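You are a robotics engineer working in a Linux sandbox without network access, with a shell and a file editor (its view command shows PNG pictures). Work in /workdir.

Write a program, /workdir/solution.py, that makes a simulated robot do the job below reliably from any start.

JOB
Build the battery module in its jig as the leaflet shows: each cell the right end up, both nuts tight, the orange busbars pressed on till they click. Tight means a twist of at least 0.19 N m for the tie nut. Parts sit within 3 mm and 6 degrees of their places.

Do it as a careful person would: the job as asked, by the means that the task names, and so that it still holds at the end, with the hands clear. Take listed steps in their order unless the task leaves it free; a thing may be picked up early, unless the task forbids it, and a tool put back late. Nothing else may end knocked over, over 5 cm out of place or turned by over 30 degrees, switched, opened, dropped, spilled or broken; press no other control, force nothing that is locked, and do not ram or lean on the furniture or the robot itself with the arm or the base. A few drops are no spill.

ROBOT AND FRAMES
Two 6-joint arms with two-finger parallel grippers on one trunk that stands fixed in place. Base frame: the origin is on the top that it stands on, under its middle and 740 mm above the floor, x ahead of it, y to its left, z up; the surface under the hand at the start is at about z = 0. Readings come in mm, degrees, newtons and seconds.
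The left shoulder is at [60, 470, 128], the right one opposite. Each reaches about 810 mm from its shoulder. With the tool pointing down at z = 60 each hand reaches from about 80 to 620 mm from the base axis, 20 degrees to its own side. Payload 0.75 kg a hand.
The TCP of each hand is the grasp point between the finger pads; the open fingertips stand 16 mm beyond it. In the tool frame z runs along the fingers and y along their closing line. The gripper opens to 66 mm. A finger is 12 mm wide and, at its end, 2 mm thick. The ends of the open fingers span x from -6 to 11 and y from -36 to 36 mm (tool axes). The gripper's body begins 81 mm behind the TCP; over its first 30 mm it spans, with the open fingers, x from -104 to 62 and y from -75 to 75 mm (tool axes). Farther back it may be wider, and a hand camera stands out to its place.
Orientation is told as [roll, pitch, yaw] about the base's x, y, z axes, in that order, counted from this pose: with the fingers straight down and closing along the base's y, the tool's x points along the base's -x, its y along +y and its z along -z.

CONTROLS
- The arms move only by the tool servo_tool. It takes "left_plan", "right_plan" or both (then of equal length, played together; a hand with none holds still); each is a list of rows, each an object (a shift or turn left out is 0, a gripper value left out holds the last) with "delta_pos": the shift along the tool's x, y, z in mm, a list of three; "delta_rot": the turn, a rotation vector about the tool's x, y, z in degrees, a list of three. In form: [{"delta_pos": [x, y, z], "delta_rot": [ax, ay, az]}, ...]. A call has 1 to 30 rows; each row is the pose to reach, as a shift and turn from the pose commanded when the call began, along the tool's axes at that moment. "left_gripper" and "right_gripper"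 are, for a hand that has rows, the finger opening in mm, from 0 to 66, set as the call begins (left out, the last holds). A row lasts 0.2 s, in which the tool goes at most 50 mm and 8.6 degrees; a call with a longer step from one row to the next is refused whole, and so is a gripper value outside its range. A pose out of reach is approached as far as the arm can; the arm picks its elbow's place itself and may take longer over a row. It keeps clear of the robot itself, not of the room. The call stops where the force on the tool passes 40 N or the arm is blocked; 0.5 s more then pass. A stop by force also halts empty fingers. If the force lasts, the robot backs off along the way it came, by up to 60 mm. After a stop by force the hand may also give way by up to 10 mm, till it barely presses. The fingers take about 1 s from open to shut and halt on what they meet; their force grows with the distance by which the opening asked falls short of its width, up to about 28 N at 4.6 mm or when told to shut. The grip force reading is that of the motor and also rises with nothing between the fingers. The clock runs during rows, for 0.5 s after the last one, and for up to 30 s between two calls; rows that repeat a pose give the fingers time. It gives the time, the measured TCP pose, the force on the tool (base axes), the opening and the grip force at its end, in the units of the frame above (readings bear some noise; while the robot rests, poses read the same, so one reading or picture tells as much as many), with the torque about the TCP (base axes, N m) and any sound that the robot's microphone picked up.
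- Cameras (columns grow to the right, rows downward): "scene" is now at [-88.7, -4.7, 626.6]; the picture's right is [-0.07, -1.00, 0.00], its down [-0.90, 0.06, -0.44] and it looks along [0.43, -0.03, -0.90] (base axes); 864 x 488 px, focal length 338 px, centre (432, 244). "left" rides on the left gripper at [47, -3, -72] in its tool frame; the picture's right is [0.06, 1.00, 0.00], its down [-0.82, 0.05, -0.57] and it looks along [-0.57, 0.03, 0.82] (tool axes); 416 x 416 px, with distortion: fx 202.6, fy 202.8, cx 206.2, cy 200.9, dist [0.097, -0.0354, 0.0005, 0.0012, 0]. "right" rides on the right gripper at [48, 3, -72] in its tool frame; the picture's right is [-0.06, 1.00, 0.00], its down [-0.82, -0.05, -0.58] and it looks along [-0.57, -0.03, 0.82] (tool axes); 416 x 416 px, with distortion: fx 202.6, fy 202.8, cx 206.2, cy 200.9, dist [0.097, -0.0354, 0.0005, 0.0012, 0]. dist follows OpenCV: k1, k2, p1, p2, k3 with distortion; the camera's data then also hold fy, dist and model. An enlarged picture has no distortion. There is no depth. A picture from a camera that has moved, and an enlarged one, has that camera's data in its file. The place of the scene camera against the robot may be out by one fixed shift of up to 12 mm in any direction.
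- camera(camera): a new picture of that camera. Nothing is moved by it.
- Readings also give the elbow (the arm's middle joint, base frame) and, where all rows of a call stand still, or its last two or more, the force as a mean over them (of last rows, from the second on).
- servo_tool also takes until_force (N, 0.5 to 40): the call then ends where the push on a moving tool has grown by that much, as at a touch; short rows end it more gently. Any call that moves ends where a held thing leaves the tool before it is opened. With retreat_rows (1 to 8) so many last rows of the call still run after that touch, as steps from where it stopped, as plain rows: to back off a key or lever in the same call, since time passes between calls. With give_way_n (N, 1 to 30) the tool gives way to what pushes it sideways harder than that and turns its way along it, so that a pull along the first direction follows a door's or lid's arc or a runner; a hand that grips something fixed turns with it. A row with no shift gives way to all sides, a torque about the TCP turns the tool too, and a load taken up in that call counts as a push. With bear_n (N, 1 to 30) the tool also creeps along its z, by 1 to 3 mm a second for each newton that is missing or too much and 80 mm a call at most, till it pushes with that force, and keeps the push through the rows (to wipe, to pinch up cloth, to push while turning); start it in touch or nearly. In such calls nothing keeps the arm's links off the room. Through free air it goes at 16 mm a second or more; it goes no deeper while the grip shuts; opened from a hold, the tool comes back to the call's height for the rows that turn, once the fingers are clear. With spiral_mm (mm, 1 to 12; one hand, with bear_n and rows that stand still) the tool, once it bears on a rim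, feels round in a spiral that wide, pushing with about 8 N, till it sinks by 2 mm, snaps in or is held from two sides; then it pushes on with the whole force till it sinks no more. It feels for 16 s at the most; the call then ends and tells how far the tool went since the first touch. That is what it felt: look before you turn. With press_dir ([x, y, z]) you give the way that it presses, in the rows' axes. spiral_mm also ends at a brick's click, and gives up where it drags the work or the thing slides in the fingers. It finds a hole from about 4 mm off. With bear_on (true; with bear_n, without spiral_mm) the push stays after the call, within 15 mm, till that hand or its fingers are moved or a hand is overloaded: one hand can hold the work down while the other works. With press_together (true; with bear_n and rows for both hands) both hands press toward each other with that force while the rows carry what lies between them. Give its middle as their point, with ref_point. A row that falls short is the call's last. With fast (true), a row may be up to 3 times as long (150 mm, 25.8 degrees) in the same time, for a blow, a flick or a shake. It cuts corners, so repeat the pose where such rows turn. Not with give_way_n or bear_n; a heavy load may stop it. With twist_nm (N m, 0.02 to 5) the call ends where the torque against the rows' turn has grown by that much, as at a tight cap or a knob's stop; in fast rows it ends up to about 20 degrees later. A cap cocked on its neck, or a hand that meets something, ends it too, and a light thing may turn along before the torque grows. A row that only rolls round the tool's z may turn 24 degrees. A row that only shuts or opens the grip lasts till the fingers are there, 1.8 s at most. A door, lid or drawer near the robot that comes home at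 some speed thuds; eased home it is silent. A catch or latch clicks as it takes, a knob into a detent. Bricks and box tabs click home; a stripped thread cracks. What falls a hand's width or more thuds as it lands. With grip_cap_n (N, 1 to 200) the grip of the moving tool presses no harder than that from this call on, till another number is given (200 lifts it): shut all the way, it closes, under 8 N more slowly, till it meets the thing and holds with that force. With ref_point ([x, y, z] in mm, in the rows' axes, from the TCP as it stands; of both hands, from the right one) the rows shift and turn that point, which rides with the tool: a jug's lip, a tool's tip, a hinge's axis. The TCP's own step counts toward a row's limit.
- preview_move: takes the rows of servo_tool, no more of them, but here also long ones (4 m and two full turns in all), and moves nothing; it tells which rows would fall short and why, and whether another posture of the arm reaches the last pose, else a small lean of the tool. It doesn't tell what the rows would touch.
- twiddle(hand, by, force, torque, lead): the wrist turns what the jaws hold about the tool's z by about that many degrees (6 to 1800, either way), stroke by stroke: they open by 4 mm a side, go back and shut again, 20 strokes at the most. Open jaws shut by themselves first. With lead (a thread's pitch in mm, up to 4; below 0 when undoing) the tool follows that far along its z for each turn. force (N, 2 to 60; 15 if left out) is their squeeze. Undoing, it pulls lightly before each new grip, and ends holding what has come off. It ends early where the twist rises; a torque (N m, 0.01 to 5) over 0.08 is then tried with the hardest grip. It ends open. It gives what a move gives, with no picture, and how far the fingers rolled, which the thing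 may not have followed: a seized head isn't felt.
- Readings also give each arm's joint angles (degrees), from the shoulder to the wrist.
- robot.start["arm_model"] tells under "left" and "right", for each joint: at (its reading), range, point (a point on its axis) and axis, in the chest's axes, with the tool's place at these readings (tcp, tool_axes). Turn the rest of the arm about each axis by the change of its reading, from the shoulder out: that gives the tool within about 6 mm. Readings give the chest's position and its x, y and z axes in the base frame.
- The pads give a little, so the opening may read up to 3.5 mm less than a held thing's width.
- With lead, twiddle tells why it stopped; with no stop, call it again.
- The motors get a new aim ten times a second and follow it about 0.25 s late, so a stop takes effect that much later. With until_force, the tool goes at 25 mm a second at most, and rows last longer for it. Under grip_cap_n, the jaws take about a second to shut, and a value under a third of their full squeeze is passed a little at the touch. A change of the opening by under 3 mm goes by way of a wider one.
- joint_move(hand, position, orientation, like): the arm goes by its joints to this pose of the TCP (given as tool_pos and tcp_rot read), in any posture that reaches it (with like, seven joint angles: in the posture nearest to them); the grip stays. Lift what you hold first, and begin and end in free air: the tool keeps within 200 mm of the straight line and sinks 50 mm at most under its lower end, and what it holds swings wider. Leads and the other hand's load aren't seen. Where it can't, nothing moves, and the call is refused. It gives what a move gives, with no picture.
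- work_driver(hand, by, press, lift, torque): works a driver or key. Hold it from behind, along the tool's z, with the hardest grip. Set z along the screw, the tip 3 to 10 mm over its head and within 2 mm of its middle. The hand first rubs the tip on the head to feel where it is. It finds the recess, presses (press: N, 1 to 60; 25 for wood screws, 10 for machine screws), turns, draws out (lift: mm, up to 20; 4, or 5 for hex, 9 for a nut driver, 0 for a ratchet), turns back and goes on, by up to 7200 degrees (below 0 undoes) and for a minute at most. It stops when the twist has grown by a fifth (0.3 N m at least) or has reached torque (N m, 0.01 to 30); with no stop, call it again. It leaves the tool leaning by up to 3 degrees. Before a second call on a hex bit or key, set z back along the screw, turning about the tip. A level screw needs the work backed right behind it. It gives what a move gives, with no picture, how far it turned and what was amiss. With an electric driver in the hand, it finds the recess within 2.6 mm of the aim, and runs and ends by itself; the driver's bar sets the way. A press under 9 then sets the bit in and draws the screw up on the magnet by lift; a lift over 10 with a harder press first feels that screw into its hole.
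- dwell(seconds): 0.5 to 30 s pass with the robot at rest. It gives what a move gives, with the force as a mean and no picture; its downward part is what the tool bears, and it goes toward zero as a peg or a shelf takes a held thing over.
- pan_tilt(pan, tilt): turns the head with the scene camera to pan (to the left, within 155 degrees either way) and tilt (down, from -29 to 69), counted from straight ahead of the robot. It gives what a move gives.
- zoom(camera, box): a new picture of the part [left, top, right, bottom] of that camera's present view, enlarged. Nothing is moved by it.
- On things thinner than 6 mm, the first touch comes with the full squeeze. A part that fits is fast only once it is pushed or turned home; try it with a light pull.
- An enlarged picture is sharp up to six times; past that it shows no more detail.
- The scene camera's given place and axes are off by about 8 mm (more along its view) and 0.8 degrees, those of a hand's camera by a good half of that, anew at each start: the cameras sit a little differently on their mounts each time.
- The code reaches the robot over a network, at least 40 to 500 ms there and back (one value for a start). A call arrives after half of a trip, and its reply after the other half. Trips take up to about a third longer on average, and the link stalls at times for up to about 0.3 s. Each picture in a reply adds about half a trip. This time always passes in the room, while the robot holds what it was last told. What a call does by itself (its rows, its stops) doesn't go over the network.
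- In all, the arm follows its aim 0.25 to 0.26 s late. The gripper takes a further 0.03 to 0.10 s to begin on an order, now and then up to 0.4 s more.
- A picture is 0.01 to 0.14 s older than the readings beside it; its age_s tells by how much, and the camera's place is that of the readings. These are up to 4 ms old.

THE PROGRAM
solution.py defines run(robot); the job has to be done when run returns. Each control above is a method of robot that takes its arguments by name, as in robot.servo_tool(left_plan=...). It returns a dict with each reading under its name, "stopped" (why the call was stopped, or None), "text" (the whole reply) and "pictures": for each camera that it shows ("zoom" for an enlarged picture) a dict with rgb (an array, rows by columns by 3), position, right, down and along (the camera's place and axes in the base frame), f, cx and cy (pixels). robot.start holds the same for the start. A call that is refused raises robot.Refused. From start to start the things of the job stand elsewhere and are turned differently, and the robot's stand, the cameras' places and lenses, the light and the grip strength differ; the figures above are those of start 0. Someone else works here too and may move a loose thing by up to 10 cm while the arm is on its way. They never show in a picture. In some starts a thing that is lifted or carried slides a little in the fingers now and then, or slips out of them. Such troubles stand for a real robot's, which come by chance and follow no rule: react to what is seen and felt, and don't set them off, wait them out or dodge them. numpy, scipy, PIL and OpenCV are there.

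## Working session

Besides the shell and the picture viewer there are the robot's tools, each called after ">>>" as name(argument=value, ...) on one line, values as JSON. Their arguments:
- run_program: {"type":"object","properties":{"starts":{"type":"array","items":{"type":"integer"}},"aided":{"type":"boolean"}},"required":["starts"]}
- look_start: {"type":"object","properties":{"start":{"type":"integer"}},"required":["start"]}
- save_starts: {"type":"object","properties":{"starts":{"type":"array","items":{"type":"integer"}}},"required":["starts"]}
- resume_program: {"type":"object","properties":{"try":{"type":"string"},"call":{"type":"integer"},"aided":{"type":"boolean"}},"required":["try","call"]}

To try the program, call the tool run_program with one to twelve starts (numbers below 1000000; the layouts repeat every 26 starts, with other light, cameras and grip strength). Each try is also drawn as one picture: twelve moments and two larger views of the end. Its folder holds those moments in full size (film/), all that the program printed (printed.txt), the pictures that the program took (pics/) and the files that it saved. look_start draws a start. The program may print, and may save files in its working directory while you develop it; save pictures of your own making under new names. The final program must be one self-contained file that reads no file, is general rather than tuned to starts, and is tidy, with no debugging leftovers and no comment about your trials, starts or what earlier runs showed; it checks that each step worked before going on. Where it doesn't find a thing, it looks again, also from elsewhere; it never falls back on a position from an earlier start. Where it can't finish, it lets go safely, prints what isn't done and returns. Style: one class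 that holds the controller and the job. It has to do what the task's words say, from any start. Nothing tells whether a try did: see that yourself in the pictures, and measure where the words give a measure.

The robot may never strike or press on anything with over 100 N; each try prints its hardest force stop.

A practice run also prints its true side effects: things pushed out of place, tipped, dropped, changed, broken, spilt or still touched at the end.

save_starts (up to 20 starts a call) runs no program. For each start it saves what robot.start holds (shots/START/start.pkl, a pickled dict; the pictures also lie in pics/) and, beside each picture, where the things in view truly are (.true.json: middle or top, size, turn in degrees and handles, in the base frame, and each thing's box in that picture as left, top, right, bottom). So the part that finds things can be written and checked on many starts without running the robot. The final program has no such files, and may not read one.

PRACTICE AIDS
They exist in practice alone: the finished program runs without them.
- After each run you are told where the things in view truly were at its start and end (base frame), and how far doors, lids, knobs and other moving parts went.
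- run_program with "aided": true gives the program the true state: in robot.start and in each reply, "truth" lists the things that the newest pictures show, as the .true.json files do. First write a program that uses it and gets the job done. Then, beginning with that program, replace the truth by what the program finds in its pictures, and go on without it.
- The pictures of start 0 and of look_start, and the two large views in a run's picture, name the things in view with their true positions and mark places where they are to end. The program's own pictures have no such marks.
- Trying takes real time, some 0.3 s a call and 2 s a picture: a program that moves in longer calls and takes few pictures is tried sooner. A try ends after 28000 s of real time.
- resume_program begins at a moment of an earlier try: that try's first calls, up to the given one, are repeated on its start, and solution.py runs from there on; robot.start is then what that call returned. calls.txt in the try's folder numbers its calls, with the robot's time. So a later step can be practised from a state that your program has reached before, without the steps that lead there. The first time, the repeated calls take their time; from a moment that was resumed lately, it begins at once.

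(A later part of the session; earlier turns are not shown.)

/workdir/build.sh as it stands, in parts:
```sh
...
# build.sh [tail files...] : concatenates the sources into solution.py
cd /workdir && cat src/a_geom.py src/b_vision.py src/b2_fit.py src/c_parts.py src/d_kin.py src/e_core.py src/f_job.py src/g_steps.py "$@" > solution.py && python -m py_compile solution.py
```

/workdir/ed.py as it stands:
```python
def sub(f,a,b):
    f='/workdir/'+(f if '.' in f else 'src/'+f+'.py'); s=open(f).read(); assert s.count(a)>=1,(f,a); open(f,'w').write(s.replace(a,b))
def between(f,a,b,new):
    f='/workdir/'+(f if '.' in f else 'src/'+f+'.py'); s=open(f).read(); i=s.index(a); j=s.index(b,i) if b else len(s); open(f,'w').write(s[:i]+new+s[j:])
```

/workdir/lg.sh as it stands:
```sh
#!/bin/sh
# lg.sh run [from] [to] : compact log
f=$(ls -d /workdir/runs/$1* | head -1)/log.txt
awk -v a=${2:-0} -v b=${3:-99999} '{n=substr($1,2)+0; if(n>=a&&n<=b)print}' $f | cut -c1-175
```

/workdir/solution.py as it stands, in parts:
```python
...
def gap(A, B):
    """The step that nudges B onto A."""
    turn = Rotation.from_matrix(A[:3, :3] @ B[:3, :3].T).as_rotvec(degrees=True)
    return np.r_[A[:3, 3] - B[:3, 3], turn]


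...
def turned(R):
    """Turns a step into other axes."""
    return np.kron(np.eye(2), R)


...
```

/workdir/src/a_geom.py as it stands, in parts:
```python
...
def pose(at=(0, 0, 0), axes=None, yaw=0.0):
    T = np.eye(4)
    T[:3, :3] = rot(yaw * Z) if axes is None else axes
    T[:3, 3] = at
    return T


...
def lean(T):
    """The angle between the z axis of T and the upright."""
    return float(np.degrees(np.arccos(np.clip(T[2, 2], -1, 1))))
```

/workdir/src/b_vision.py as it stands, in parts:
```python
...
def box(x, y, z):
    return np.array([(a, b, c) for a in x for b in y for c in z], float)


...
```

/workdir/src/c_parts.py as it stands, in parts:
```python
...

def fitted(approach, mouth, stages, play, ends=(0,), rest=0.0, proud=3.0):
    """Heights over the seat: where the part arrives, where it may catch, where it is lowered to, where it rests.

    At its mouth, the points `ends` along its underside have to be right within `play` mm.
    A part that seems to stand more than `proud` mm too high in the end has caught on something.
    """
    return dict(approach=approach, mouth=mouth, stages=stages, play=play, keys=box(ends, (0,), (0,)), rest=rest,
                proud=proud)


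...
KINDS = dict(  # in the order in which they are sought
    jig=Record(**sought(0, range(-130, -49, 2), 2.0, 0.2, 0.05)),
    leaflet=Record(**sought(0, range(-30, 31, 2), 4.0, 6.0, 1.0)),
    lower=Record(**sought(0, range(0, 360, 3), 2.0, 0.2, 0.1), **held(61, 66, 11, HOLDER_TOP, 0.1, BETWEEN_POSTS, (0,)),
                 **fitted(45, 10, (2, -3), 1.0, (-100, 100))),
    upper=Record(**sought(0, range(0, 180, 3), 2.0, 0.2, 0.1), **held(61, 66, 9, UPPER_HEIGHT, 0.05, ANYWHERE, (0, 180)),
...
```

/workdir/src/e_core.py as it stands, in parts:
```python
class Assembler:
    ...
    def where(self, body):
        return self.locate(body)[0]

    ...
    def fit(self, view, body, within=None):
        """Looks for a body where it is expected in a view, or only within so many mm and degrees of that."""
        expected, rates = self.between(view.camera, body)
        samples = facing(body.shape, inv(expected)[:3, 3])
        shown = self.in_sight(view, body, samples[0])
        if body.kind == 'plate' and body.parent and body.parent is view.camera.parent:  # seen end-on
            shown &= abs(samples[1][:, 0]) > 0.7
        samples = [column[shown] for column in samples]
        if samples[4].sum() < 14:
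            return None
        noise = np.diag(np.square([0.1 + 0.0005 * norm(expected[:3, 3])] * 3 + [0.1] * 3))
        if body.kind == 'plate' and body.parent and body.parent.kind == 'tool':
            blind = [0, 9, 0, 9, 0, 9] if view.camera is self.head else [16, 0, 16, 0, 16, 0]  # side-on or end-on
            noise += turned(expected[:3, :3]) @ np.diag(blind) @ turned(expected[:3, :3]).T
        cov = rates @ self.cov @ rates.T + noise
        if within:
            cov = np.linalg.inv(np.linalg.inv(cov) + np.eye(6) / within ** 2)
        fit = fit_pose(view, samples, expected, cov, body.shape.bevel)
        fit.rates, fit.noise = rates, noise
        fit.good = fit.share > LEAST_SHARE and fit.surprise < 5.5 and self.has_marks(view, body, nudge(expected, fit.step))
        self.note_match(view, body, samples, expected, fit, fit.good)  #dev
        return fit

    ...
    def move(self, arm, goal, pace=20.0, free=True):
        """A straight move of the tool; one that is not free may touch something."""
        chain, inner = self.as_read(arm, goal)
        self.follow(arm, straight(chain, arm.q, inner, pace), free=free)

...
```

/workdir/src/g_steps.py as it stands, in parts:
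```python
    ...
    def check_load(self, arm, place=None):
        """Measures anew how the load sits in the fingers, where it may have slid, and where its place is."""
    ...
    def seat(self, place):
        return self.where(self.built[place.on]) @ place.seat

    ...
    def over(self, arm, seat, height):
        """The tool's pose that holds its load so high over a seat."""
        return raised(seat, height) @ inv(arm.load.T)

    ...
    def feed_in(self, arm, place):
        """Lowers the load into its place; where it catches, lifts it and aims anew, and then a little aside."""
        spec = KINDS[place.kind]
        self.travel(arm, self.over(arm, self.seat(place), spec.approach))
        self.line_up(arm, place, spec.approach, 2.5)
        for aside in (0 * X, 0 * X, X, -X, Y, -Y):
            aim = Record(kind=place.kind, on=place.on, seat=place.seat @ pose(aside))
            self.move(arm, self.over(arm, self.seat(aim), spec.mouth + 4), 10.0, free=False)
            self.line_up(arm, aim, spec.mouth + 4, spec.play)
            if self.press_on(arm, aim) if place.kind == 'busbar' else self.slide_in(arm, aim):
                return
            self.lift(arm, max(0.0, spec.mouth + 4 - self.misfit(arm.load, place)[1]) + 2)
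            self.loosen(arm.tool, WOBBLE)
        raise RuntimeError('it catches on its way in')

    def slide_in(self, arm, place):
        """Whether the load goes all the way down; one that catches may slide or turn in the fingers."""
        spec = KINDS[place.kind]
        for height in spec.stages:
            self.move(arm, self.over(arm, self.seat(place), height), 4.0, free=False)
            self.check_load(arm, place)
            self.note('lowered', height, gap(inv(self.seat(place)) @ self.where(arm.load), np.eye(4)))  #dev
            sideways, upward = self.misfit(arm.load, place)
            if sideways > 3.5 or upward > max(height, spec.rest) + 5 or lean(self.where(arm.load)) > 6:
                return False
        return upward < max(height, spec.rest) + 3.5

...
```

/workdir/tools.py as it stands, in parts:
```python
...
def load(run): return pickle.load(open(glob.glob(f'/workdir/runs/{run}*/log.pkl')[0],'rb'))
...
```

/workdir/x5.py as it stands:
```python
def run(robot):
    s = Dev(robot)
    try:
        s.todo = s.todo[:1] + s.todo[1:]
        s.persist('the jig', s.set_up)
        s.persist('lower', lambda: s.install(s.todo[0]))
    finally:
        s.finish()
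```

```bash
cd /workdir; python - <<'E'
from ed import *
sub('src/g_steps.py',"""        spec = KINDS[place.kind]
        for height in spec.stages:
            self.move(arm, self.over(arm, self.seat(place), height), 4.0, free=False)
            self.check_load(arm, place)
""","""        spec, shove = KINDS[place.kind], 0.0
        for height in spec.stages:
            self.move(arm, self.over(arm, self.seat(place) @ pose(shove * X), height), 4.0, free=False)
            self.check_load(arm, place)
""")
sub('src/g_steps.py',"""            if sideways > 3.5 or upward > max(height, spec.rest) + 5 or lean(self.where(arm.load)) > 6:
                return False
""","""            if sideways > 3.5 or upward > max(height, spec.rest) + spec.give or lean(self.where(arm.load)) > 6:
                return False
            if place.kind == 'lower':  # an end that hangs on its stop comes off it when shoved toward the other end
                shove = np.clip(-100 * self.where(arm.load)[2, 0], -2.5, 2.5)
""")
sub('src/c_parts.py',"""def fitted(approach, mouth, stages, play, ends=(0,), rest=0.0, proud=3.0):""","""def fitted(approach, mouth, stages, play, ends=(0,), rest=0.0, give=5.0, proud=3.0):""")
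sub('src/c_parts.py',"""    A part that seems to stand more than `proud` mm too high in the end has caught on something.
""","""    A part has caught on something if it seems `give` mm too high on its way down, or `proud` mm in the end.
""")
sub('src/c_parts.py',"""    return dict(approach=approach, mouth=mouth, stages=stages, play=play, keys=box(ends, (0,), (0,)), rest=rest,
                proud=proud)""","""    return dict(approach=approach, mouth=mouth, stages=stages, play=play, keys=box(ends, (0,), (0,)), rest=rest,
                give=give, proud=proud)""")
sub('src/c_parts.py',"fitted(45, 10, (2, -3), 1.0, (-100, 100))","fitted(45, 10, (3, 0, -3), 1.0, (-100, 100), give=8.0)")
sub('src/e_core.py',"""        if body.kind == 'plate' and body.parent and body.parent.kind == 'tool':""","""        noise[:3, :3] += np.outer(expected[:3, 3], expected[:3, 3]) * (0.003 * (view.camera is self.head)) ** 2
        if body.kind == 'plate' and body.parent and body.parent.kind == 'tool':""")
E
./build.sh devtail.py x5.py
```

```text
(no output)
```

>>> run_program(starts=[8,9,2,34])

```text
start 8: the program ran to its end; ended at 194 s after 101 calls; force stops 0; side effects: none; picture: runs/040_start8/film.png
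truly, at the start (base frame, mm): lower cell holder middle [138.0, -308.0, 47.0], turned -155.0 degrees; cooling plate middle [392.0, 297.0, 21.0], turned -114.0 degrees; upper cell holder middle [315.0, -328.0, 7.0], turned -90.0 degrees; module cell middle [243.0, 319.0, 39.0], turned -93.0 degrees; module cell middle [199.0, 366.0, 39.0], turned -46.0 degrees; module cell middle [194.0, 278.0, 39.0], turned 1.0 degrees; module cell middle [291.0, 361.0, 39.0], turned 48.0 degrees; module cell middle [284.0, 229.0, 39.0], turned 95.0 degrees; module cell middle [192.0, 234.0, 39.0], turned 142.0 degrees; module cell middle [238.0, 231.0, 39.0], turned -171.0 degrees; module cell middle [197.0, 322.0, 39.0], turned -124.0 degrees; module cell middle [240.0, 275.0, 39.0], turned -77.0 degrees; module cell middle [289.0, 317.0, 39.0], turned -30.0 degrees; module cell middle [245.0, 363.0, 39.0], turned 17.0 degrees; module cell middle [286.0, 273.0, 39.0], turned 64.0 degrees; insulated busbar middle [409.0, 129.0, 17.0], turned -90.0 degrees
truly, at the end (base frame, mm): lower cell holder middle [272.0, 10.0, 57.0], turned -90.0 degrees; cooling plate middle [392.0, 297.0, 21.0], turned -114.0 degrees; upper cell holder middle [315.0, -328.0, 7.0], turned -90.0 degrees; module cell middle [243.0, 319.0, 39.0], turned -93.0 degrees; module cell middle [199.0, 366.0, 39.0], turned -46.0 degrees; module cell middle [194.0, 278.0, 39.0], turned 1.0 degrees; module cell middle [291.0, 361.0, 39.0], turned 48.0 degrees; module cell middle [284.0, 229.0, 39.0], turned 95.0 degrees; module cell middle [192.0, 234.0, 39.0], turned 142.0 degrees; module cell middle [238.0, 231.0, 39.0], turned -171.0 degrees; module cell middle [197.0, 322.0, 39.0], turned -124.0 degrees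; module cell middle [240.0, 275.0, 39.0], turned -77.0 degrees; module cell middle [289.0, 317.0, 39.0], turned -30.0 degrees; module cell middle [245.0, 363.0, 39.0], turned 17.0 degrees; module cell middle [286.0, 273.0, 39.0], turned 64.0 degrees; insulated busbar middle [409.0, 129.0, 17.0], turned -90.0 degrees
Trouble with lower: it is not where it was seen.
calls 101 t=193.6 real=193 cpu=36

start 9: the program ran to its end; ended at 117 s after 70 calls; force stops 0; side effects: none; picture: runs/040_start9/film.png
truly, at the start (base frame, mm): lower cell holder middle [36.0, -247.0, 47.0], turned -124.0 degrees; cooling plate middle [278.0, 429.0, 21.0], turned -133.0 degrees; upper cell holder middle [231.0, -347.0, 7.0], turned -75.0 degrees; module cell middle [126.0, 212.0, 39.0], turned -64.0 degrees; module cell middle [65.0, 231.0, 39.0], turned -17.0 degrees; module cell middle [104.0, 152.0, 39.0], turned 30.0 degrees; module cell middle [148.0, 272.0, 39.0], turned 77.0 degrees; module cell middle [206.0, 153.0, 39.0], turned 124.0 degrees; module cell middle [124.0, 112.0, 39.0], turned 171.0 degrees; module cell middle [165.0, 133.0, 39.0], turned -142.0 degrees; module cell middle [85.0, 191.0, 39.0], turned -95.0 degrees; module cell middle [146.0, 172.0, 39.0], turned -48.0 degrees; module cell middle [167.0, 232.0, 39.0], turned -1.0 degrees; module cell middle [106.0, 251.0, 39.0], turned 46.0 degrees; module cell middle [187.0, 193.0, 39.0], turned 93.0 degrees; insulated busbar middle [336.0, 70.0, 17.0], turned -78.0 degrees
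truly, at the end (base frame, mm): lower cell holder middle [222.0, -40.0, 57.0], turned -90.0 degrees; cooling plate middle [278.0, 429.0, 21.0], turned -133.0 degrees; upper cell holder middle [231.0, -347.0, 7.0], turned -75.0 degrees; module cell middle [126.0, 212.0, 39.0], turned -64.0 degrees; module cell middle [65.0, 231.0, 39.0], turned -17.0 degrees; module cell middle [104.0, 152.0, 39.0], turned 30.0 degrees; module cell middle [148.0, 272.0, 39.0], turned 77.0 degrees; module cell middle [206.0, 153.0, 39.0], turned 124.0 degrees; module cell middle [124.0, 112.0, 39.0], turned 171.0 degrees; module cell middle [165.0, 133.0, 39.0], turned -142.0 degrees; module cell middle [85.0, 191.0, 39.0], turned -95.0 degrees; module cell middle [146.0, 172.0, 39.0], turned -48.0 degrees; module cell middle [167.0, 232.0, 39.0], turned -1.0 degrees; module cell middle [106.0, 251.0, 39.0], turned 46.0 degrees; module cell middle [187.0, 193.0, 39.0], turned 93.0 degrees; insulated busbar middle [336.0, 70.0, 17.0], turned -78.0 degrees
calls 70 t=116.6 real=135 cpu=22

start 2: the program ran to its end; ended at 132 s after 72 calls; force stops 0; side effects: none; picture: runs/040_start2/film.png
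truly, at the start (base frame, mm): lower cell holder middle [61.0, -183.0, 47.0], turned 109.0 degrees; cooling plate middle [346.0, 263.0, 21.0], turned 74.0 degrees; upper cell holder middle [319.0, -435.0, 7.0], turned 4.0 degrees; module cell middle [103.0, 253.0, 39.0], turned -80.0 degrees; module cell middle [49.0, 288.0, 39.0], turned -33.0 degrees; module cell middle [65.0, 201.0, 39.0], turned 14.0 degrees; module cell middle [140.0, 304.0, 39.0], turned 61.0 degrees; module cell middle [163.0, 174.0, 39.0], turned 108.0 degrees; module cell middle [73.0, 158.0, 39.0], turned 155.0 degrees; module cell middle [118.0, 166.0, 39.0], turned -158.0 degrees; module cell middle [57.0, 245.0, 39.0], turned -111.0 degrees; module cell middle [110.0, 210.0, 39.0], turned -64.0 degrees; module cell middle [148.0, 261.0, 39.0], turned -17.0 degrees; module cell middle [95.0, 296.0, 39.0], turned 30.0 degrees; module cell middle [156.0, 218.0, 39.0], turned 77.0 degrees; insulated busbar middle [400.0, 44.0, 17.0], turned -92.0 degrees
truly, at the end (base frame, mm): lower cell holder middle [222.0, -40.0, 57.0], turned -90.0 degrees; cooling plate middle [346.0, 263.0, 21.0], turned 74.0 degrees; upper cell holder middle [319.0, -435.0, 7.0], turned 4.0 degrees; module cell middle [103.0, 253.0, 39.0], turned -80.0 degrees; module cell middle [49.0, 288.0, 39.0], turned -33.0 degrees; module cell middle [65.0, 201.0, 39.0], turned 14.0 degrees; module cell middle [140.0, 304.0, 39.0], turned 61.0 degrees; module cell middle [163.0, 174.0, 39.0], turned 108.0 degrees; module cell middle [73.0, 158.0, 39.0], turned 155.0 degrees; module cell middle [118.0, 166.0, 39.0], turned -158.0 degrees; module cell middle [57.0, 245.0, 39.0], turned -111.0 degrees; module cell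 middle [110.0, 210.0, 39.0], turned -64.0 degrees; module cell middle [148.0, 261.0, 39.0], turned -17.0 degrees; module cell middle [95.0, 296.0, 39.0], turned 30.0 degrees; module cell middle [156.0, 218.0, 39.0], turned 77.0 degrees; insulated busbar middle [400.0, 44.0, 17.0], turned -92.0 degrees
calls 72 t=131.2 real=146 cpu=23

start 34: the program ran to its end; ended at 138 s after 80 calls; force stops 0; side effects: none; picture: runs/040_start34/film.png
truly, at the start (base frame, mm): lower cell holder middle [138.0, -308.0, 47.0], turned -155.0 degrees; cooling plate middle [392.0, 297.0, 21.0], turned -114.0 degrees; upper cell holder middle [315.0, -328.0, 7.0], turned -90.0 degrees; module cell middle [243.0, 319.0, 39.0], turned -93.0 degrees; module cell middle [199.0, 366.0, 39.0], turned -46.0 degrees; module cell middle [194.0, 278.0, 39.0], turned 1.0 degrees; module cell middle [291.0, 361.0, 39.0], turned 48.0 degrees; module cell middle [284.0, 229.0, 39.0], turned 95.0 degrees; module cell middle [192.0, 234.0, 39.0], turned 142.0 degrees; module cell middle [238.0, 231.0, 39.0], turned -171.0 degrees; module cell middle [197.0, 322.0, 39.0], turned -124.0 degrees; module cell middle [240.0, 275.0, 39.0], turned -77.0 degrees; module cell middle [289.0, 317.0, 39.0], turned -30.0 degrees; module cell middle [245.0, 363.0, 39.0], turned 17.0 degrees; module cell middle [286.0, 273.0, 39.0], turned 64.0 degrees; insulated busbar middle [409.0, 129.0, 17.0], turned -90.0 degrees
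truly, at the end (base frame, mm): lower cell holder middle [272.0, 10.0, 57.0], turned -90.0 degrees; cooling plate middle [392.0, 297.0, 21.0], turned -114.0 degrees; upper cell holder middle [315.0, -328.0, 7.0], turned -90.0 degrees; module cell middle [243.0, 319.0, 39.0], turned -93.0 degrees; module cell middle [199.0, 366.0, 39.0], turned -46.0 degrees; module cell middle [194.0, 278.0, 39.0], turned 1.0 degrees; module cell middle [291.0, 361.0, 39.0], turned 48.0 degrees; module cell middle [284.0, 229.0, 39.0], turned 95.0 degrees; module cell middle [192.0, 234.0, 39.0], turned 142.0 degrees; module cell middle [238.0, 231.0, 39.0], turned -171.0 degrees; module cell middle [197.0, 322.0, 39.0], turned -124.0 degrees; module cell middle [240.0, 275.0, 39.0], turned -77.0 degrees; module cell middle [289.0, 317.0, 39.0], turned -30.0 degrees; module cell middle [245.0, 363.0, 39.0], turned 17.0 degrees; module cell middle [286.0, 273.0, 39.0], turned 64.0 degrees; insulated busbar middle [409.0, 129.0, 17.0], turned -90.0 degrees
calls 80 t=137.6 real=151 cpu=25
```

```bash
cd /workdir; for s in runs/040*; do echo == $s; grep -E "lowered|MISHAP|verified| NO " $s/log.txt | awk '{n=substr($1,2)+0; if(n>45)print}' | cut -c1-130; done
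```

```text
== runs/040_start2
[59]    r sees jig12 NO n=34 share=0.50 surp=0.9 step=[ 0.11 -0.03 -0.13 -0.07  0.   -0.09]
[60] ** lowered 3 [-0.09  0.51  3.43  0.07 -0.33  0.13]
[63] ** lowered 0 [-0.34  0.31  0.47 -0.17 -0.02  0.23]
[66] ** lowered -3 [-0.38  0.41  0.03 -0.19  0.23  0.25]
[72] ** verified lower [-0.3   0.31  0.02 -0.15  0.12  0.22] 0.8 0.2
== runs/040_start34
[58]    s sees busbar29 NO n=31 share=0.47 surp=1.6 step=[-0.31  0.7  -1.    0.    0.    0.07]
[62]    s sees busbar29 NO n=19 share=0.00 surp=0.0 step=[0. 0. 0. 0. 0. 0.]
[68]    s sees busbar29 NO n=22 share=0.00 surp=0.0 step=[0. 0. 0. 0. 0. 0.]
[68] ** lowered 3 [-1.38  0.57  5.57  0.12  1.61 -0.  ]
[71]    s sees busbar29 NO n=23 share=0.00 surp=0.0 step=[0. 0. 0. 0. 0. 0.]
[71] ** lowered 0 [0.58 0.05 1.23 0.26 0.69 0.2 ]
[73]    r sees jig12 NO n=86 share=0.47 surp=1.2 step=[-0.22  0.03 -0.12 -0.07  0.01 -0.01]
[74]    s sees busbar29 NO n=27 share=0.00 surp=0.0 step=[0. 0. 0. 0. 0. 0.]
[74] ** lowered -3 [0.5  0.13 0.04 0.07 0.09 0.12]
[80] ** verified lower [ 0.55  0.15  0.17 -0.23 -0.04  0.01] 0.6 0.2
== runs/040_start8
[57]    r sees lower33 NO n=314 share=0.64 surp=1.6 step=[ 2.04 -1.64 -1.37  0.01  0.13 -0.21]
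[58]    r sees lower33 NO n=312 share=0.64 surp=1.0 step=[ 3.49 -2.68 -0.47 -0.01  0.11 -0.27]
[58] ** MISHAP lower it is not where it was seen
[70]    s sees lower33 NO n=403 share=0.72 surp=2.1 step=[-0.9   3.5   3.27  0.01  0.04 -0.64]
[70]    s sees lower33 NO n=422 share=0.56 surp=1.6 step=[-1.86  3.2   2.05 -0.02  0.04 -0.53]
[70]    s sees lower33 NO n=422 share=0.53 surp=1.6 step=[-1.89  3.25  2.07 -0.01  0.05 -0.59]
[70]    s sees lower33 NO n=387 share=0.48 surp=1.1 step=[-1.55  1.69  1.35  0.01  0.06 -0.66]
[70]    s sees lower33 NO n=395 share=0.46 surp=1.1 step=[-1.6   1.78  1.48  0.02  0.06 -0.63]
[70]    s sees lower33 NO n=424 share=0.43 surp=0.9 step=[-1.01  1.25  1.34 -0.01  0.04 -0.56]
[70]    s sees lower33 NO n=424 share=0.42 surp=0.8 step=[-0.92  1.14  1.17 -0.    0.03 -0.48]
[70]    s sees lower33 NO n=400 share=0.35 surp=1.2 step=[-1.69  2.62  0.17 -0.01  0.06  2.2 ]
[70]    s sees lower33 NO n=393 share=0.35 surp=1.2 step=[-1.74  2.76  0.45  0.01  0.03  2.2 ]
[70]    s sees lower33 NO n=425 share=0.32 surp=1.4 step=[-1.89  2.92  0.17 -0.    0.02 -3.38]
[70]    s sees lower33 NO n=424 share=0.32 surp=1.4 step=[-1.9   2.91  0.11  0.    0.01 -3.44]
[70]    s sees lower33 NO n=382 share=0.59 surp=1.5 step=[-1.17  2.47  2.09  0.01  0.07 -0.64]
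[70]    s sees lower33 NO n=385 share=0.60 surp=1.4 step=[-1.12  2.39  1.95  0.01  0.08 -0.65]
[83]    s sees busbar28 NO n=36 share=0.45 surp=2.8 step=[-0.36  1.21 -1.78  0.02 -0.01  0.08]
[86]    s sees busbar28 NO n=17 share=0.00 surp=0.0 step=[0. 0. 0. 0. 0. 0.]
[88]    r sees jig12 NO n=74 share=0.20 surp=2.6 step=[-0.71 -0.24  0.56 -0.44 -0.05 -0.19]
[89] ** lowered 3 [ 0.05  0.1   1.53  0.02 -0.06 -0.02]
[91]    r sees jig12 NO n=80 share=0.20 surp=2.7 step=[-0.78 -0.2   0.53 -0.4  -0.02 -0.19]
[92] ** lowered 0 [-0.18 -0.03  0.68 -0.05  0.03 -0.02]
[94]    r sees jig12 NO n=80 share=0.20 surp=2.9 step=[-0.76 -0.18  0.59 -0.41 -0.   -0.14]
[95] ** lowered -3 [-0.32 -0.01  0.74 -0.13 -0.02 -0.03]
[98]    r sees jig12 NO n=114 share=0.40 surp=1.5 step=[-0.6   0.06  0.53 -0.16  0.22 -0.09]
[101] ** verified lower [ 0.21  0.44  0.67 -0.22 -0.1  -0.1 ] 0.7 0.9
== runs/040_start9
[58] ** lowered 3 [-0.3   0.35  4.14  0.23  1.38  0.17]
[61] ** lowered 0 [ 0.74 -0.06  1.23  0.16  0.61  0.15]
[64]    s sees busbar30 NO n=14 share=0.50 surp=0.3 step=[-0.08 -0.04 -0.09  0.03  0.01 -0.03]
[64] ** lowered -3 [ 0.61 -0.22  0.05 -0.01  0.15  0.15]
[70] ** verified lower [ 1.06 -0.12  0.26  0.04  0.08  0.23] 1.2 0.4
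```

```bash
cd /workdir; ./lg.sh 040_start8 0 72 | grep -v -E "sees (plus|minus|leaflet|nut|busbar)" | cut -c1-140 | head -120
```

```text
[4] l move to [332.9 438.1 229.5] err=[ 1.88 -1.79 -0.49  0.1   0.15 -0.12] F=[4.2, -1.2, 1.8] g=66.1 
[6] r move to [ 332.4 -439.6  228.1] err=[ 2.4  0.4 -1.9 -0.1  0.8 -0.2] F=[7.7, 0.4, 3.8] g=66.0 
[15]    s sees jig12 ok n=274 share=0.81 surp=5.4 step=[-4.   -2.4   8.35 -0.3  -2.99  0.41]
[15]    s sees jig12 ok n=274 share=0.80 surp=5.4 step=[-3.56  1.91  7.76  0.17 -3.09  0.77]
[15]    s sees jig12 NO n=274 share=0.31 surp=0.4 step=[ 0.19 -0.48 -0.05  0.2  -0.02  0.49]
[15]    s sees jig12 NO n=274 share=0.20 surp=4.9 step=[-5.12 -0.05  9.53 -0.11 -2.48  0.57]
[15]    s sees jig12 NO n=274 share=0.30 surp=4.9 step=[-6.03 -2.55 10.48 -0.46 -2.26  0.35]
[15]    s sees jig12 NO n=274 share=0.21 surp=5.0 step=[-5.36 -2.36  9.63 -0.26 -2.48  0.48]
[15]    s sees jig12 NO n=255 share=0.44 surp=1.6 step=[-1.55  1.59  1.64  0.6   0.52  1.24]
[15]    s sees jig12 NO n=274 share=0.21 surp=5.0 step=[-6.21  2.27  9.47 -0.01 -2.5   0.59]
[15]    s sees jig12 NO n=274 share=0.25 surp=5.0 step=[-5.61 -2.25  9.48 -0.4  -2.5   0.37]
[15]    s sees jig12 NO n=255 share=0.33 surp=4.8 step=[-4.81 -1.93  7.54 -0.94 -2.52 -0.06]
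[15]    s sees jig12 NO n=255 share=0.28 surp=1.3 step=[-0.86 -2.01  1.75 -0.28 -0.58  0.15]
[15]    s sees jig12 NO n=274 share=0.34 surp=5.8 step=[-9.39 -1.18 15.1  -0.49 -1.74  0.31]
[15]    s sees jig12 NO n=267 share=0.31 surp=1.3 step=[-1.01 -4.38 -0.84  0.03  0.07  0.61]
[15]    s sees jig12 NO n=274 share=0.28 surp=1.4 step=[ 2.81  2.29  0.4  -0.2   0.53  0.19]
[15]    s sees jig12 NO n=274 share=0.34 surp=0.6 step=[-1.43  0.19 -0.46  0.17 -0.14  0.45]
[15]    s sees jig12 NO n=267 share=0.34 surp=0.8 step=[-1.67  1.72  0.6  -0.21  0.09  0.33]
[15] found jig 1.39 [292.  18.   0.] -90
[15]    s sees jig12 ok n=274 share=0.81 surp=5.4 step=[-4.   -2.4   8.35 -0.3  -2.99  0.41]
[15] found leaflet 2.0 [496. -84.   0.] 10
[15]    s sees lower14 NO n=367 share=0.68 surp=5.6 step=[-4.79  7.56 11.79 -0.34  0.26 -0.3 ]
[15]    s sees lower14 NO n=349 share=0.77 surp=6.0 step=[-5.13  7.95 12.68 -0.4   0.34 -0.31]
[15]    s sees lower14 NO n=396 share=0.54 surp=4.0 step=[-4.16  5.56  7.98 -0.3   0.2  -0.26]
[15]    s sees lower14 NO n=398 share=0.52 surp=4.0 step=[-4.23  5.64  8.12 -0.29  0.23 -0.3 ]
[15]    s sees lower14 NO n=405 share=0.51 surp=3.9 step=[-2.88  5.94  8.18 -0.29  0.11 -0.28]
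[15]    s sees lower14 NO n=397 share=0.55 surp=3.9 step=[-2.89  5.84  8.17 -0.34  0.13 -0.22]
[15]    s sees lower14 NO n=424 share=0.38 surp=2.9 step=[-1.6   4.95  5.9  -0.27  0.07 -0.33]
[15]    s sees lower14 NO n=424 share=0.39 surp=2.8 step=[-1.56  4.87  5.74 -0.26  0.07 -0.32]
[15]    s sees lower14 NO n=397 share=0.42 surp=3.5 step=[-4.38  4.9   6.87 -0.24  0.16 -0.32]
[15]    s sees lower14 NO n=397 share=0.42 surp=3.8 step=[-4.69  5.2   7.55 -0.25  0.21 -0.3 ]
[15]    s sees lower14 NO n=386 share=0.35 surp=2.7 step=[-2.06  5.5   4.52 -0.22  0.13  2.53]
[15]    s sees lower14 NO n=391 share=0.33 surp=2.8 step=[-2.13  5.63  4.68 -0.22  0.14  2.61]
[15]    s sees lower14 NO n=437 share=0.20 surp=2.3 step=[-1.04  2.59  5.08 -0.19  0.04  0.15]
[15]    s sees lower14 NO n=450 share=0.18 surp=2.0 step=[-0.82  2.34  4.49 -0.16  0.02  0.11]
[15]    s sees lower14 NO n=425 share=0.32 surp=2.6 step=[-2.42  6.09  3.76 -0.18  0.01 -3.38]
[15]    s sees lower14 NO n=424 share=0.31 surp=2.7 step=[-2.44  6.21  3.84 -0.2  -0.01 -3.54]
[15]    s sees upper14 ok n=362 share=1.00 surp=4.3 step=[-4.65  3.63  6.63 -0.42  0.67  0.33]
[15]    s sees upper14 ok n=362 share=0.64 surp=2.3 step=[-2.84  2.    3.4  -0.32  0.35  0.42]
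[15]    s sees upper14 ok n=362 share=0.64 surp=2.3 step=[-2.46 -0.23  3.68 -0.3   0.36  0.41]
[15]    s sees upper14 NO n=362 share=0.49 surp=1.7 step=[-1.62 -0.83  2.88 -0.22  0.27  0.6 ]
[15]    s sees upper14 NO n=362 share=0.49 surp=1.2 step=[-1.98  1.2   1.49 -0.15  0.19  0.69]
[15]    s sees upper14 NO n=362 share=0.38 surp=1.3 step=[-0.75 -1.34  2.31 -0.17  0.16  0.94]
[15]    s sees upper14 NO n=346 share=0.40 surp=0.7 step=[-0.14  1.16  0.98 -0.08  0.09  1.04]
[15]    s sees upper14 NO n=327 share=0.30 surp=0.5 step=[-0.87  0.94 -0.61  0.05  0.04 -0.08]
[15]    s sees upper14 NO n=296 share=0.38 surp=0.8 step=[-2.19 -0.11 -1.14  0.08  0.04  0.33]
[15]    s sees upper14 NO n=362 share=0.27 surp=1.1 step=[ 0.45  2.59  1.28 -0.21 -0.05 -0.02]
[15] found upper 1.94 [ 306. -328.    0.] 90
[15]    s sees upper14 ok n=362 share=1.00 surp=4.3 step=[-4.65  3.63  6.63 -0.42  0.67  0.33]
[15] found plus 1.82 [229. 244.   4.] 0
[15] found plus 1.81 [278. 287.   4.] 0
[15] found plus 1.81 [236. 381.   4.] 0
[15] found plus 1.8 [283. 378.   4.] 0
[15] found plus 1.8 [187. 338.   4.] 0
[15] found plus 1.8 [185. 293.   4.] 0
[16] found minus 1.75 [280.36 330.25   4.  ] 0
[16] found minus 1.74 [276.36 240.25   4.  ] 0
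[16] found minus 1.7 [190. 382.   4.] 0
[16] found minus 1.69 [183.36 246.25   4.  ] 0
[16] found minus 1.67 [231.36 288.25   4.  ] 0
[16] found minus 1.65 [234.36 333.25   4.  ] 0
[16]    s sees plate27 ok n=230 share=1.00 surp=2.6 step=[-2.15 -1.17  2.36  0.48  0.3   0.54]
[16]    s sees plate27 ok n=215 share=1.00 surp=3.6 step=[0.74 4.26 3.66 0.45 0.55 0.45]
[16]    s sees plate27 NO n=230 share=0.28 surp=0.4 step=[-0.92  0.46 -0.01 -0.03 -0.01  0.59]
[16]    s sees plate27 NO n=230 share=0.24 surp=0.7 step=[-0.22 -2.33  0.08  0.01 -0.01  0.62]
[16]    s sees plate27 NO n=230 share=0.22 surp=0.7 step=[ 0.04 -2.24  0.11  0.01 -0.01  0.63]
[16]    s sees plate27 NO n=230 share=0.22 surp=1.4 step=[-0.34 -4.42  0.91 -0.05 -0.02  0.57]
[16]    s sees plate27 NO n=230 share=0.24 surp=0.6 step=[-0.34 -1.68  0.35 -0.02 -0.01  0.6 ]
[16]    s sees plate27 NO n=230 share=0.24 surp=1.0 step=[ 0.02 -3.47  0.25  0.   -0.01  0.62]
[16]    s sees plate27 NO n=230 share=0.24 surp=0.3 step=[-0.05 -0.44 -0.26  0.02  0.    0.63]
[16]    s sees plate27 NO n=230 share=0.24 surp=0.8 step=[-0.19  2.49 -0.7   0.03  0.01  0.63]
[16]    s sees plate27 NO n=230 share=0.20 surp=0.3 step=[-0.91  0.   -0.17  0.   -0.   -0.25]
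[16]    s sees plate27 NO n=230 share=0.33 surp=0.6 step=[ 0.81  1.89  0.32  0.    0.   -0.21]
[16]    s sees plate27 NO n=230 share=0.38 surp=1.8 step=[-1.62  0.69  2.48  0.28  0.1   0.17]
[16]    s sees plate27 NO n=230 share=0.24 surp=1.3 step=[ 0.72 -4.35 -0.47  0.06  0.01  0.67]
[16]    s sees plate27 NO n=230 share=0.39 surp=1.7 step=[-0.25  0.97  2.38  0.26  0.1   0.18]
[16]    s sees plate27 NO n=230 share=0.33 surp=0.6 step=[0.49 1.72 0.32 0.01 0.03 0.05]
[16]    s sees plate27 NO n=230 share=0.37 surp=0.6 step=[-0.23  1.96  0.33  0.   -0.01  0.04]
[16]    s sees plate27 NO n=230 share=0.33 surp=1.0 step=[-1.15 -3.38 -0.11  0.01 -0.   -0.29]
[16]    s sees plate27 NO n=222 share=0.20 surp=0.2 step=[ 0.13  0.02  0.06 -0.   -0.    0.6 ]
[16]    s sees plate27 NO n=230 share=0.24 surp=1.2 step=[-0.    3.46 -1.17  0.06  0.02  0.66]
[16]    s sees plate27 NO n=230 share=0.24 surp=1.1 step=[ 0.84 -3.26 -0.88  0.08  0.01  0.67]
[16]    s sees plate27 NO n=230 share=0.26 surp=0.3 step=[-0.78  0.32 -0.08 -0.   -0.    0.17]
[16]    s sees plate27 NO n=230 share=0.35 surp=0.3 step=[-0.83  0.63 -0.07 -0.   -0.    0.16]
[16]    s sees plate27 NO n=230 share=0.26 surp=0.7 step=[-0.68 -2.33  0.03 -0.   -0.    0.14]
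[16]    s sees plate27 NO n=104 share=0.28 surp=0.6 step=[ 0.81  0.41  0.15 -0.    0.01 -1.68]
[16]    s sees plate27 NO n=230 share=0.35 surp=0.2 step=[-0.63 -0.47 -0.06 -0.   -0.    0.13]
[16]    s sees plate27 NO n=230 share=0.23 surp=0.5 step=[-0.88 -0.57 -0.22  0.01 -0.   -1.31]
[16]    s sees plate27 NO n=230 share=0.24 surp=2.3 step=[-1.28 -6.15  2.81 -0.13 -0.    0.14]
[16]    s sees plate27 NO n=230 share=0.23 surp=0.8 step=[-0.92  2.11 -0.04  0.01 -0.   -1.35]
[16]    s sees plate27 NO n=109 share=0.30 surp=1.2 step=[ 2.46  2.44  0.54 -0.03  0.05 -1.91]
[16]    s sees plate27 NO n=194 share=0.41 surp=0.5 step=[-0.37 -1.52  0.23 -0.    0.   -0.67]
[16]    s sees plate27 NO n=230 share=0.24 surp=1.4 step=[ 4.19  2.    0.3   0.   -0.   -1.27]
[16]    s sees plate27 NO n=225 share=0.22 surp=2.6 step=[2.04 4.88 2.15 0.2  0.41 0.29]
[16]    s sees plate27 NO n=230 share=0.20 surp=0.2 step=[-0.73 -0.   -0.09 -0.   -0.    0.17]
[16]    s sees plate27 NO n=228 share=0.20 surp=0.3 step=[ 0.33 -0.66  0.09  0.01 -0.   -0.79]
[16]    s sees plate27 NO n=230 share=0.26 surp=2.3 step=[-0.44 -7.89  0.14  0.01 -0.01  0.96]
[16]    s sees plate27 NO n=98 share=0.20 surp=0.5 step=[ 0.   -0.   -0.01 -0.    0.   -1.73]
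[16]    s sees plate27 NO n=146 share=0.49 surp=0.4 step=[-1.22  0.66 -0.01 -0.   -0.    0.22]
[16]    s sees plate27 NO n=146 share=0.50 surp=0.8 step=[-0.44 -2.53  0.59 -0.02  0.01  0.28]
[16]    s sees plate27 NO n=230 share=0.33 surp=1.1 step=[ 2.82  1.24  1.23  0.   -0.04 -0.08]
[16]    s sees plate27 NO n=230 share=0.29 surp=0.2 step=[-0.56 -0.08 -0.13 -0.01 -0.   -0.42]
[16]    s sees plate27 NO n=230 share=0.24 surp=0.3 step=[-0.8  -0.7   0.01  0.    0.   -0.36]
[16]    s sees plate27 NO n=109 share=0.27 surp=1.8 step=[ 5.13  2.9   0.97 -0.02  0.06 -1.4 ]
[16]    s sees plate27 NO n=230 share=0.31 surp=0.7 step=[ 1.75 -0.06 -0.75  0.02  0.   -0.02]
[16]    s sees plate27 NO n=230 share=0.28 surp=2.0 step=[ 2.7   0.6  -2.34  0.06  0.36 -0.2 ]
[16]    s sees plate27 NO n=230 share=0.22 surp=0.3 step=[ 0.46 -0.23  0.04  0.   -0.04  0.64]
[16]    s sees plate27 NO n=230 share=0.24 surp=0.7 step=[ 1.89  0.22  0.18  0.    0.   -1.17]
[16]    s sees plate27 NO n=230 share=0.33 surp=1.3 step=[ 3.3   2.21  0.96 -0.01  0.01 -0.15]
[16]    s sees plate27 NO n=174 share=0.34 surp=0.2 step=[ 0.13 -0.51 -0.04 -0.01  0.   -0.41]
[16]    s sees plate27 NO n=146 share=0.27 surp=0.5 step=[-1.28  0.97 -0.14  0.   -0.01  0.22]
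[16]    s sees plate27 NO n=230 share=0.29 surp=1.3 step=[ 0.03  0.67 -1.78  0.04  0.24 -0.21]
[16]    s sees plate27 NO n=107 share=0.34 surp=0.6 step=[ 0.74 -1.22 -0.05  0.   -0.   -1.27]
[16]    s sees plate27 NO n=146 share=0.20 surp=0.3 step=[-1.15 -0.   -0.    0.   -0.    0.22]
[16]    s sees plate27 NO n=146 share=0.27 surp=0.2 step=[-0.68 -0.39  0.08 -0.   -0.    0.25]
[16]    s sees plate27 NO n=146 share=0.27 surp=0.4 step=[-1.14  0.81 -0.13  0.   -0.01  0.23]
[16]    s sees plate27 NO n=230 share=0.27 surp=0.4 step=[ 1.18  0.18  0.23 -0.01  0.   -0.4 ]
[16]    s sees plate27 NO n=214 share=0.28 surp=0.1 step=[-0.06 -0.08 -0.02 -0.    0.   -0.43]
[16]    s sees plate27 NO n=107 share=0.26 surp=1.0 step=[-1.92 -1.52 -0.4   0.01 -0.02 -2.5 ]
[16]    s sees plate27 NO n=146 share=0.27 surp=0.4 step=[-1.07  0.76 -0.13  0.   -0.01  0.22]
```

```bash
cd /workdir; cat > t33.py <<'E'
import pickle,glob,numpy as np
from solution import *
np.set_printoptions(precision=1,suppress=True,linewidth=150)
seen=set()
for f in sorted(glob.glob('runs/0*/dev.pkl'))[::-1]:
    st=f.split('_start')[1].split('/')[0]
    if st in seen: continue
    try: d=pickle.load(open(f,'rb'))
    except Exception as e: continue
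    vs=[v for v in d['views'] if v['cam']=='scene' and 'camT' in v]
    if len(vs)<10: continue
    seen.add(st); v=vs[-1]; g=gap(v['camT'],v['told']); R=v['told'][:3,:3]
    print(f,len(vs),g, 'cam axes',turned(R.T)@g, v['told'][:3,3])
E
python t33.py; ls shots | head -50 | tr '\n' ' '; grep -h -m1 "s sees jig12 ok" runs/0*/log.txt | cut -c1-120 | sort -u | head -40
```

```text
runs/040_start9/dev.pkl 16 [ -4.4  -0.1 -11.1  -0.4   0.1  -0.1] cam axes [ 0.1  9.1  7.7 -0.1  0.4 -0.1] [-85.2  -0.1 629.4]
runs/040_start8/dev.pkl 25 [  2.8   0.4 -13.9   0.1   1.2  -0.3] cam axes [-0.4  4.1 13.6 -1.2  0.1  0.3] [-85.1   0.1 629.5]
runs/040_start34/dev.pkl 16 [ -6.6 -10.2  -1.4  -0.5  -0.5   0.8] cam axes [10.2  6.5 -1.9  0.5  0.  -1. ] [-85.   -0.  629.5]
runs/040_start2/dev.pkl 16 [ 4.4  3.8  4.1 -0.1  0.9 -0.3] cam axes [-3.8 -5.8 -1.6 -0.9  0.3  0.2] [-85.    0.  629.6]
runs/039_start6/dev.pkl 15 [  4.  -13.   -7.6  -0.1   0.5   0.9] cam axes [13.  -0.   8.6 -0.5 -0.4 -0.9] [-85.1  -0.2 629.4]
runs/038_start3/dev.pkl 18 [ 5.3 -3.9 -1.7 -0.5 -0.3  0.1] cam axes [ 3.9 -3.9  4.   0.3  0.4 -0.3] [-85.1  -0.1 629.4]
runs/037_start1/dev.pkl 10 [-1.4 -0.2  4.2 -0.3 -0.1 -0. ] cam axes [ 0.2 -0.7 -4.4  0.1  0.2 -0.1] [-85.1   0.  629.5]
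runs/033_start7/dev.pkl 95 [ 2.9 -5.8  2.6 -0.3  0.1  0.8] cam axes [ 5.8 -3.8 -1.  -0.1 -0.1 -0.9] [-85.2   0.1 629.4]
runs/029_start5/dev.pkl 19 [-1.1  1.5  5.2 -0.4  0.3 -0.2] cam axes [-1.5 -1.4 -5.1 -0.3  0.4  0. ] [-85.3  -0.  629.3]
runs/029_start4/dev.pkl 21 [18.5 19.2 -7.1 -0.5 -0.6  0.3] cam axes [-19.2 -13.1  15.    0.6   0.3  -0.5] [-85.1   0.1 629.4]
runs/012_start11/dev.pkl 10 [-0.9 -2.1  1.6  0.4 -0.2 -0.1] cam axes [ 2.1  0.1 -1.8  0.2 -0.3  0.3] [-85.1   0.1 629.4]
runs/012_start0/dev.pkl 10 [-0.9 -2.5  4.2  0.7  0.3 -0.1] cam axes [ 2.5 -1.2 -4.1 -0.3 -0.6  0.4] [-85.3  -0.1 629.3]
0 1 10 11 12 2 3 4 5 6 7 8 9 [15]    s sees jig12 ok n=274 share=0.80 surp=5.3 step=[-3.98 -2.4   8.32 -0.3  -2.99  0.41]
[15]    s sees jig12 ok n=274 share=0.80 surp=5.4 step=[-3.97 -2.4   8.32 -0.3  -2.99  0.41]
[15]    s sees jig12 ok n=274 share=0.81 surp=5.4 step=[-3.94 -2.43  8.31 -0.35 -2.99  0.37]
[15]    s sees jig12 ok n=274 share=0.81 surp=5.4 step=[-3.99 -2.4   8.35 -0.3  -2.99  0.41]
[15]    s sees jig12 ok n=274 share=0.81 surp=5.4 step=[-4.   -2.4   8.35 -0.3  -2.99  0.41]
[15]    s sees jig12 ok n=274 share=0.96 surp=3.9 step=[-6.27 -0.61 11.26  0.13 -0.68 -0.41]
[15]    s sees jig12 ok n=274 share=0.97 surp=1.8 step=[ 1.18  0.47 -1.39  0.17 -1.08  0.58]
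[15]    s sees jig12 ok n=274 share=0.97 surp=1.8 step=[ 1.18  0.47 -1.4   0.17 -1.08  0.58]
[15]    s sees jig12 ok n=274 share=0.97 surp=1.8 step=[ 1.27  0.45 -1.71  0.16 -1.    0.57]
[15]    s sees jig12 ok n=274 share=0.97 surp=3.8 step=[-6.1  -0.67 11.08  0.11 -0.67 -0.42]
[15]    s sees jig12 ok n=274 share=0.98 surp=1.1 step=[-0.82  0.38  2.31 -0.27 -0.45  0.01]
[15]    s sees jig12 ok n=274 share=0.98 surp=3.7 step=[-5.87 -0.1  10.68  0.38 -0.27  0.06]
[15]    s sees jig12 ok n=274 share=0.98 surp=3.9 step=[-6.2  -0.66 11.1   0.12 -0.65 -0.41]
[15]    s sees jig12 ok n=274 share=0.99 surp=0.7 step=[-0.91  0.36  0.38 -0.19 -0.33 -0.04]
[15]    s sees jig12 ok n=274 share=0.99 surp=0.9 step=[ 0.31 -0.54 -1.37  0.13 -0.42 -0.43]
[15]    s sees jig12 ok n=274 share=0.99 surp=1.6 step=[ 3.16  0.27 -4.28  0.23  0.04 -0.18]
[15]    s sees jig12 ok n=274 share=0.99 surp=1.8 step=[-2.45  0.48  3.86  0.4   0.49 -0.17]
[15]    s sees jig12 ok n=274 share=1.00 surp=0.7 step=[ 1.4   0.85 -0.75 -0.25  0.2  -0.62]
[15]    s sees jig12 ok n=274 share=1.00 surp=0.7 step=[-0.25 -0.28  1.18  0.42  0.01  0.11]
[15]    s sees jig12 ok n=274 share=1.00 surp=0.7 step=[-0.26 -0.28  1.19  0.42  0.01  0.11]
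[15]    s sees jig12 ok n=274 share=1.00 surp=1.2 step=[ 2.17  0.13 -1.96  0.44  0.31  0.07]
[15]    s sees jig12 ok n=274 share=1.00 surp=1.2 step=[ 2.19 -0.45 -1.99  0.36 -0.37 -0.27]
[15]    s sees jig12 ok n=274 share=1.00 surp=1.5 step=[ 2.92  0.21 -3.79  0.24  0.   -0.19]
[15]    s sees jig12 ok n=274 share=1.00 surp=3.8 step=[-5.88 -0.07 10.86  0.55 -0.06  0.1 ]
[15]    s sees jig12 ok n=274 share=1.00 surp=3.8 step=[-5.89 -0.1  10.89  0.47 -0.15  0.06]
[350]    s sees jig12 ok n=221 share=0.93 surp=2.7 step=[-2.3  -0.75  2.51  0.17  0.2  -0.02]
[353]    s sees jig12 ok n=221 share=0.90 surp=2.5 step=[-2.29 -0.74  2.42  0.15  0.14 -0.05]
[353]    s sees jig12 ok n=221 share=0.93 surp=5.4 step=[-1.92 -0.76  2.02  0.19  0.18 -0.04]
[426]    s sees jig12 ok n=183 share=0.94 surp=1.2 step=[-0.12 -0.4   0.69 -0.05 -0.16 -0.05]
[511]    s sees jig12 ok n=182 share=0.97 surp=1.3 step=[-0.21  0.09  0.6  -0.05 -0.14 -0.1 ]
```

```bash
cd /workdir; ls runs/*/dev.pkl | sed 's/.*_start//; s/\/.*//' | sort -n | uniq -c | tr '\n' ';'; echo; ls shots/8 shots/8/pics; python - <<'E'
import pickle
d=pickle.load(open('/workdir/shots/8/start.pkl','rb')); print(d.keys())
import json; t=json.load(open('/workdir/shots/8/pics/000_scene.true.json')); print(str(t)[:900])
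E
grep -l "def picture" t*.py
```

```text
      3 0;     15 1;      5 2;      2 3;      1 4;      1 5;      5 6;      1 7;      5 8;      4 9;      1 11;      1 27;      1 28;      1 29;      1 30;      1 31;      1 32;      1 33;      2 34;      1 35;      1 36;      1 37;      1 38;
shots/8:
pics
start.pkl

shots/8/pics:
000_left.json
000_left.png
000_left.true.json
000_right.json
000_right.png
000_right.true.json
000_scene.json
000_scene.png
000_scene.true.json
dict_keys(['stopped', 'text', 't', 'left_tool_pos', 'left_tcp_rot', 'left_force', 'left_moment', 'left_grip_width', 'left_grasp_force', 'left_joint angles', 'left_elbow', 'right_tool_pos', 'right_tcp_rot', 'right_force', 'right_moment', 'right_grip_width', 'right_grasp_force', 'right_joint angles', 'right_elbow', 'chest position', 'chest axes', 'head pan, tilt', 'pictures', 'arm_model'])
{'time_s': 0.0, 'things': [{'name': 'lower cell holder', 'centre': [138.0, -308.0, 47.0], 'size': [240.0, 61.0, 93.0], 'yaw': -155.0, 'tilt': 0, 'foot_top_z': [0.0, 93.0], 'box': [529, 202, 641, 323]}, {'name': 'cooling plate', 'centre': [392.0, 297.0, 21.0], 'size': [197.0, 12.0, 42.0], 'yaw': -114.0, 'tilt': 0, 'foot_top_z': [0.0, 42.0], 'box': [224, 163, 314, 201]}, {'name': 'upper cell holder', 'centre': [315.0, -328.0, 7.0], 'size': [240.0, 61.0, 14.0], 'yaw': -90.0, 'tilt': 0, 'foot_top_z': [0.0, 14.0], 'box': [504, 174, 617, 207]}, {'name': 'module cell', 'centre': [243.0, 319.0, 39.0], 'size': [21.0, 21.0, 70.0], 'yaw': -93.0, 'tilt': 180, 'foot_top_z': [4.0, 74.0], 'box': [230, 227, 255, 250]}, {'name': 'module cell', 'centre': [199.0, 366.0, 39.0], 'size': [21.0, 21.0, 70.0], 'yaw': -46.0, 'tilt': 180, 'foot_top_z': [4.0, 74.0], 'box': [199, 251, 228, 273]}, {'name': 'module ce
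```

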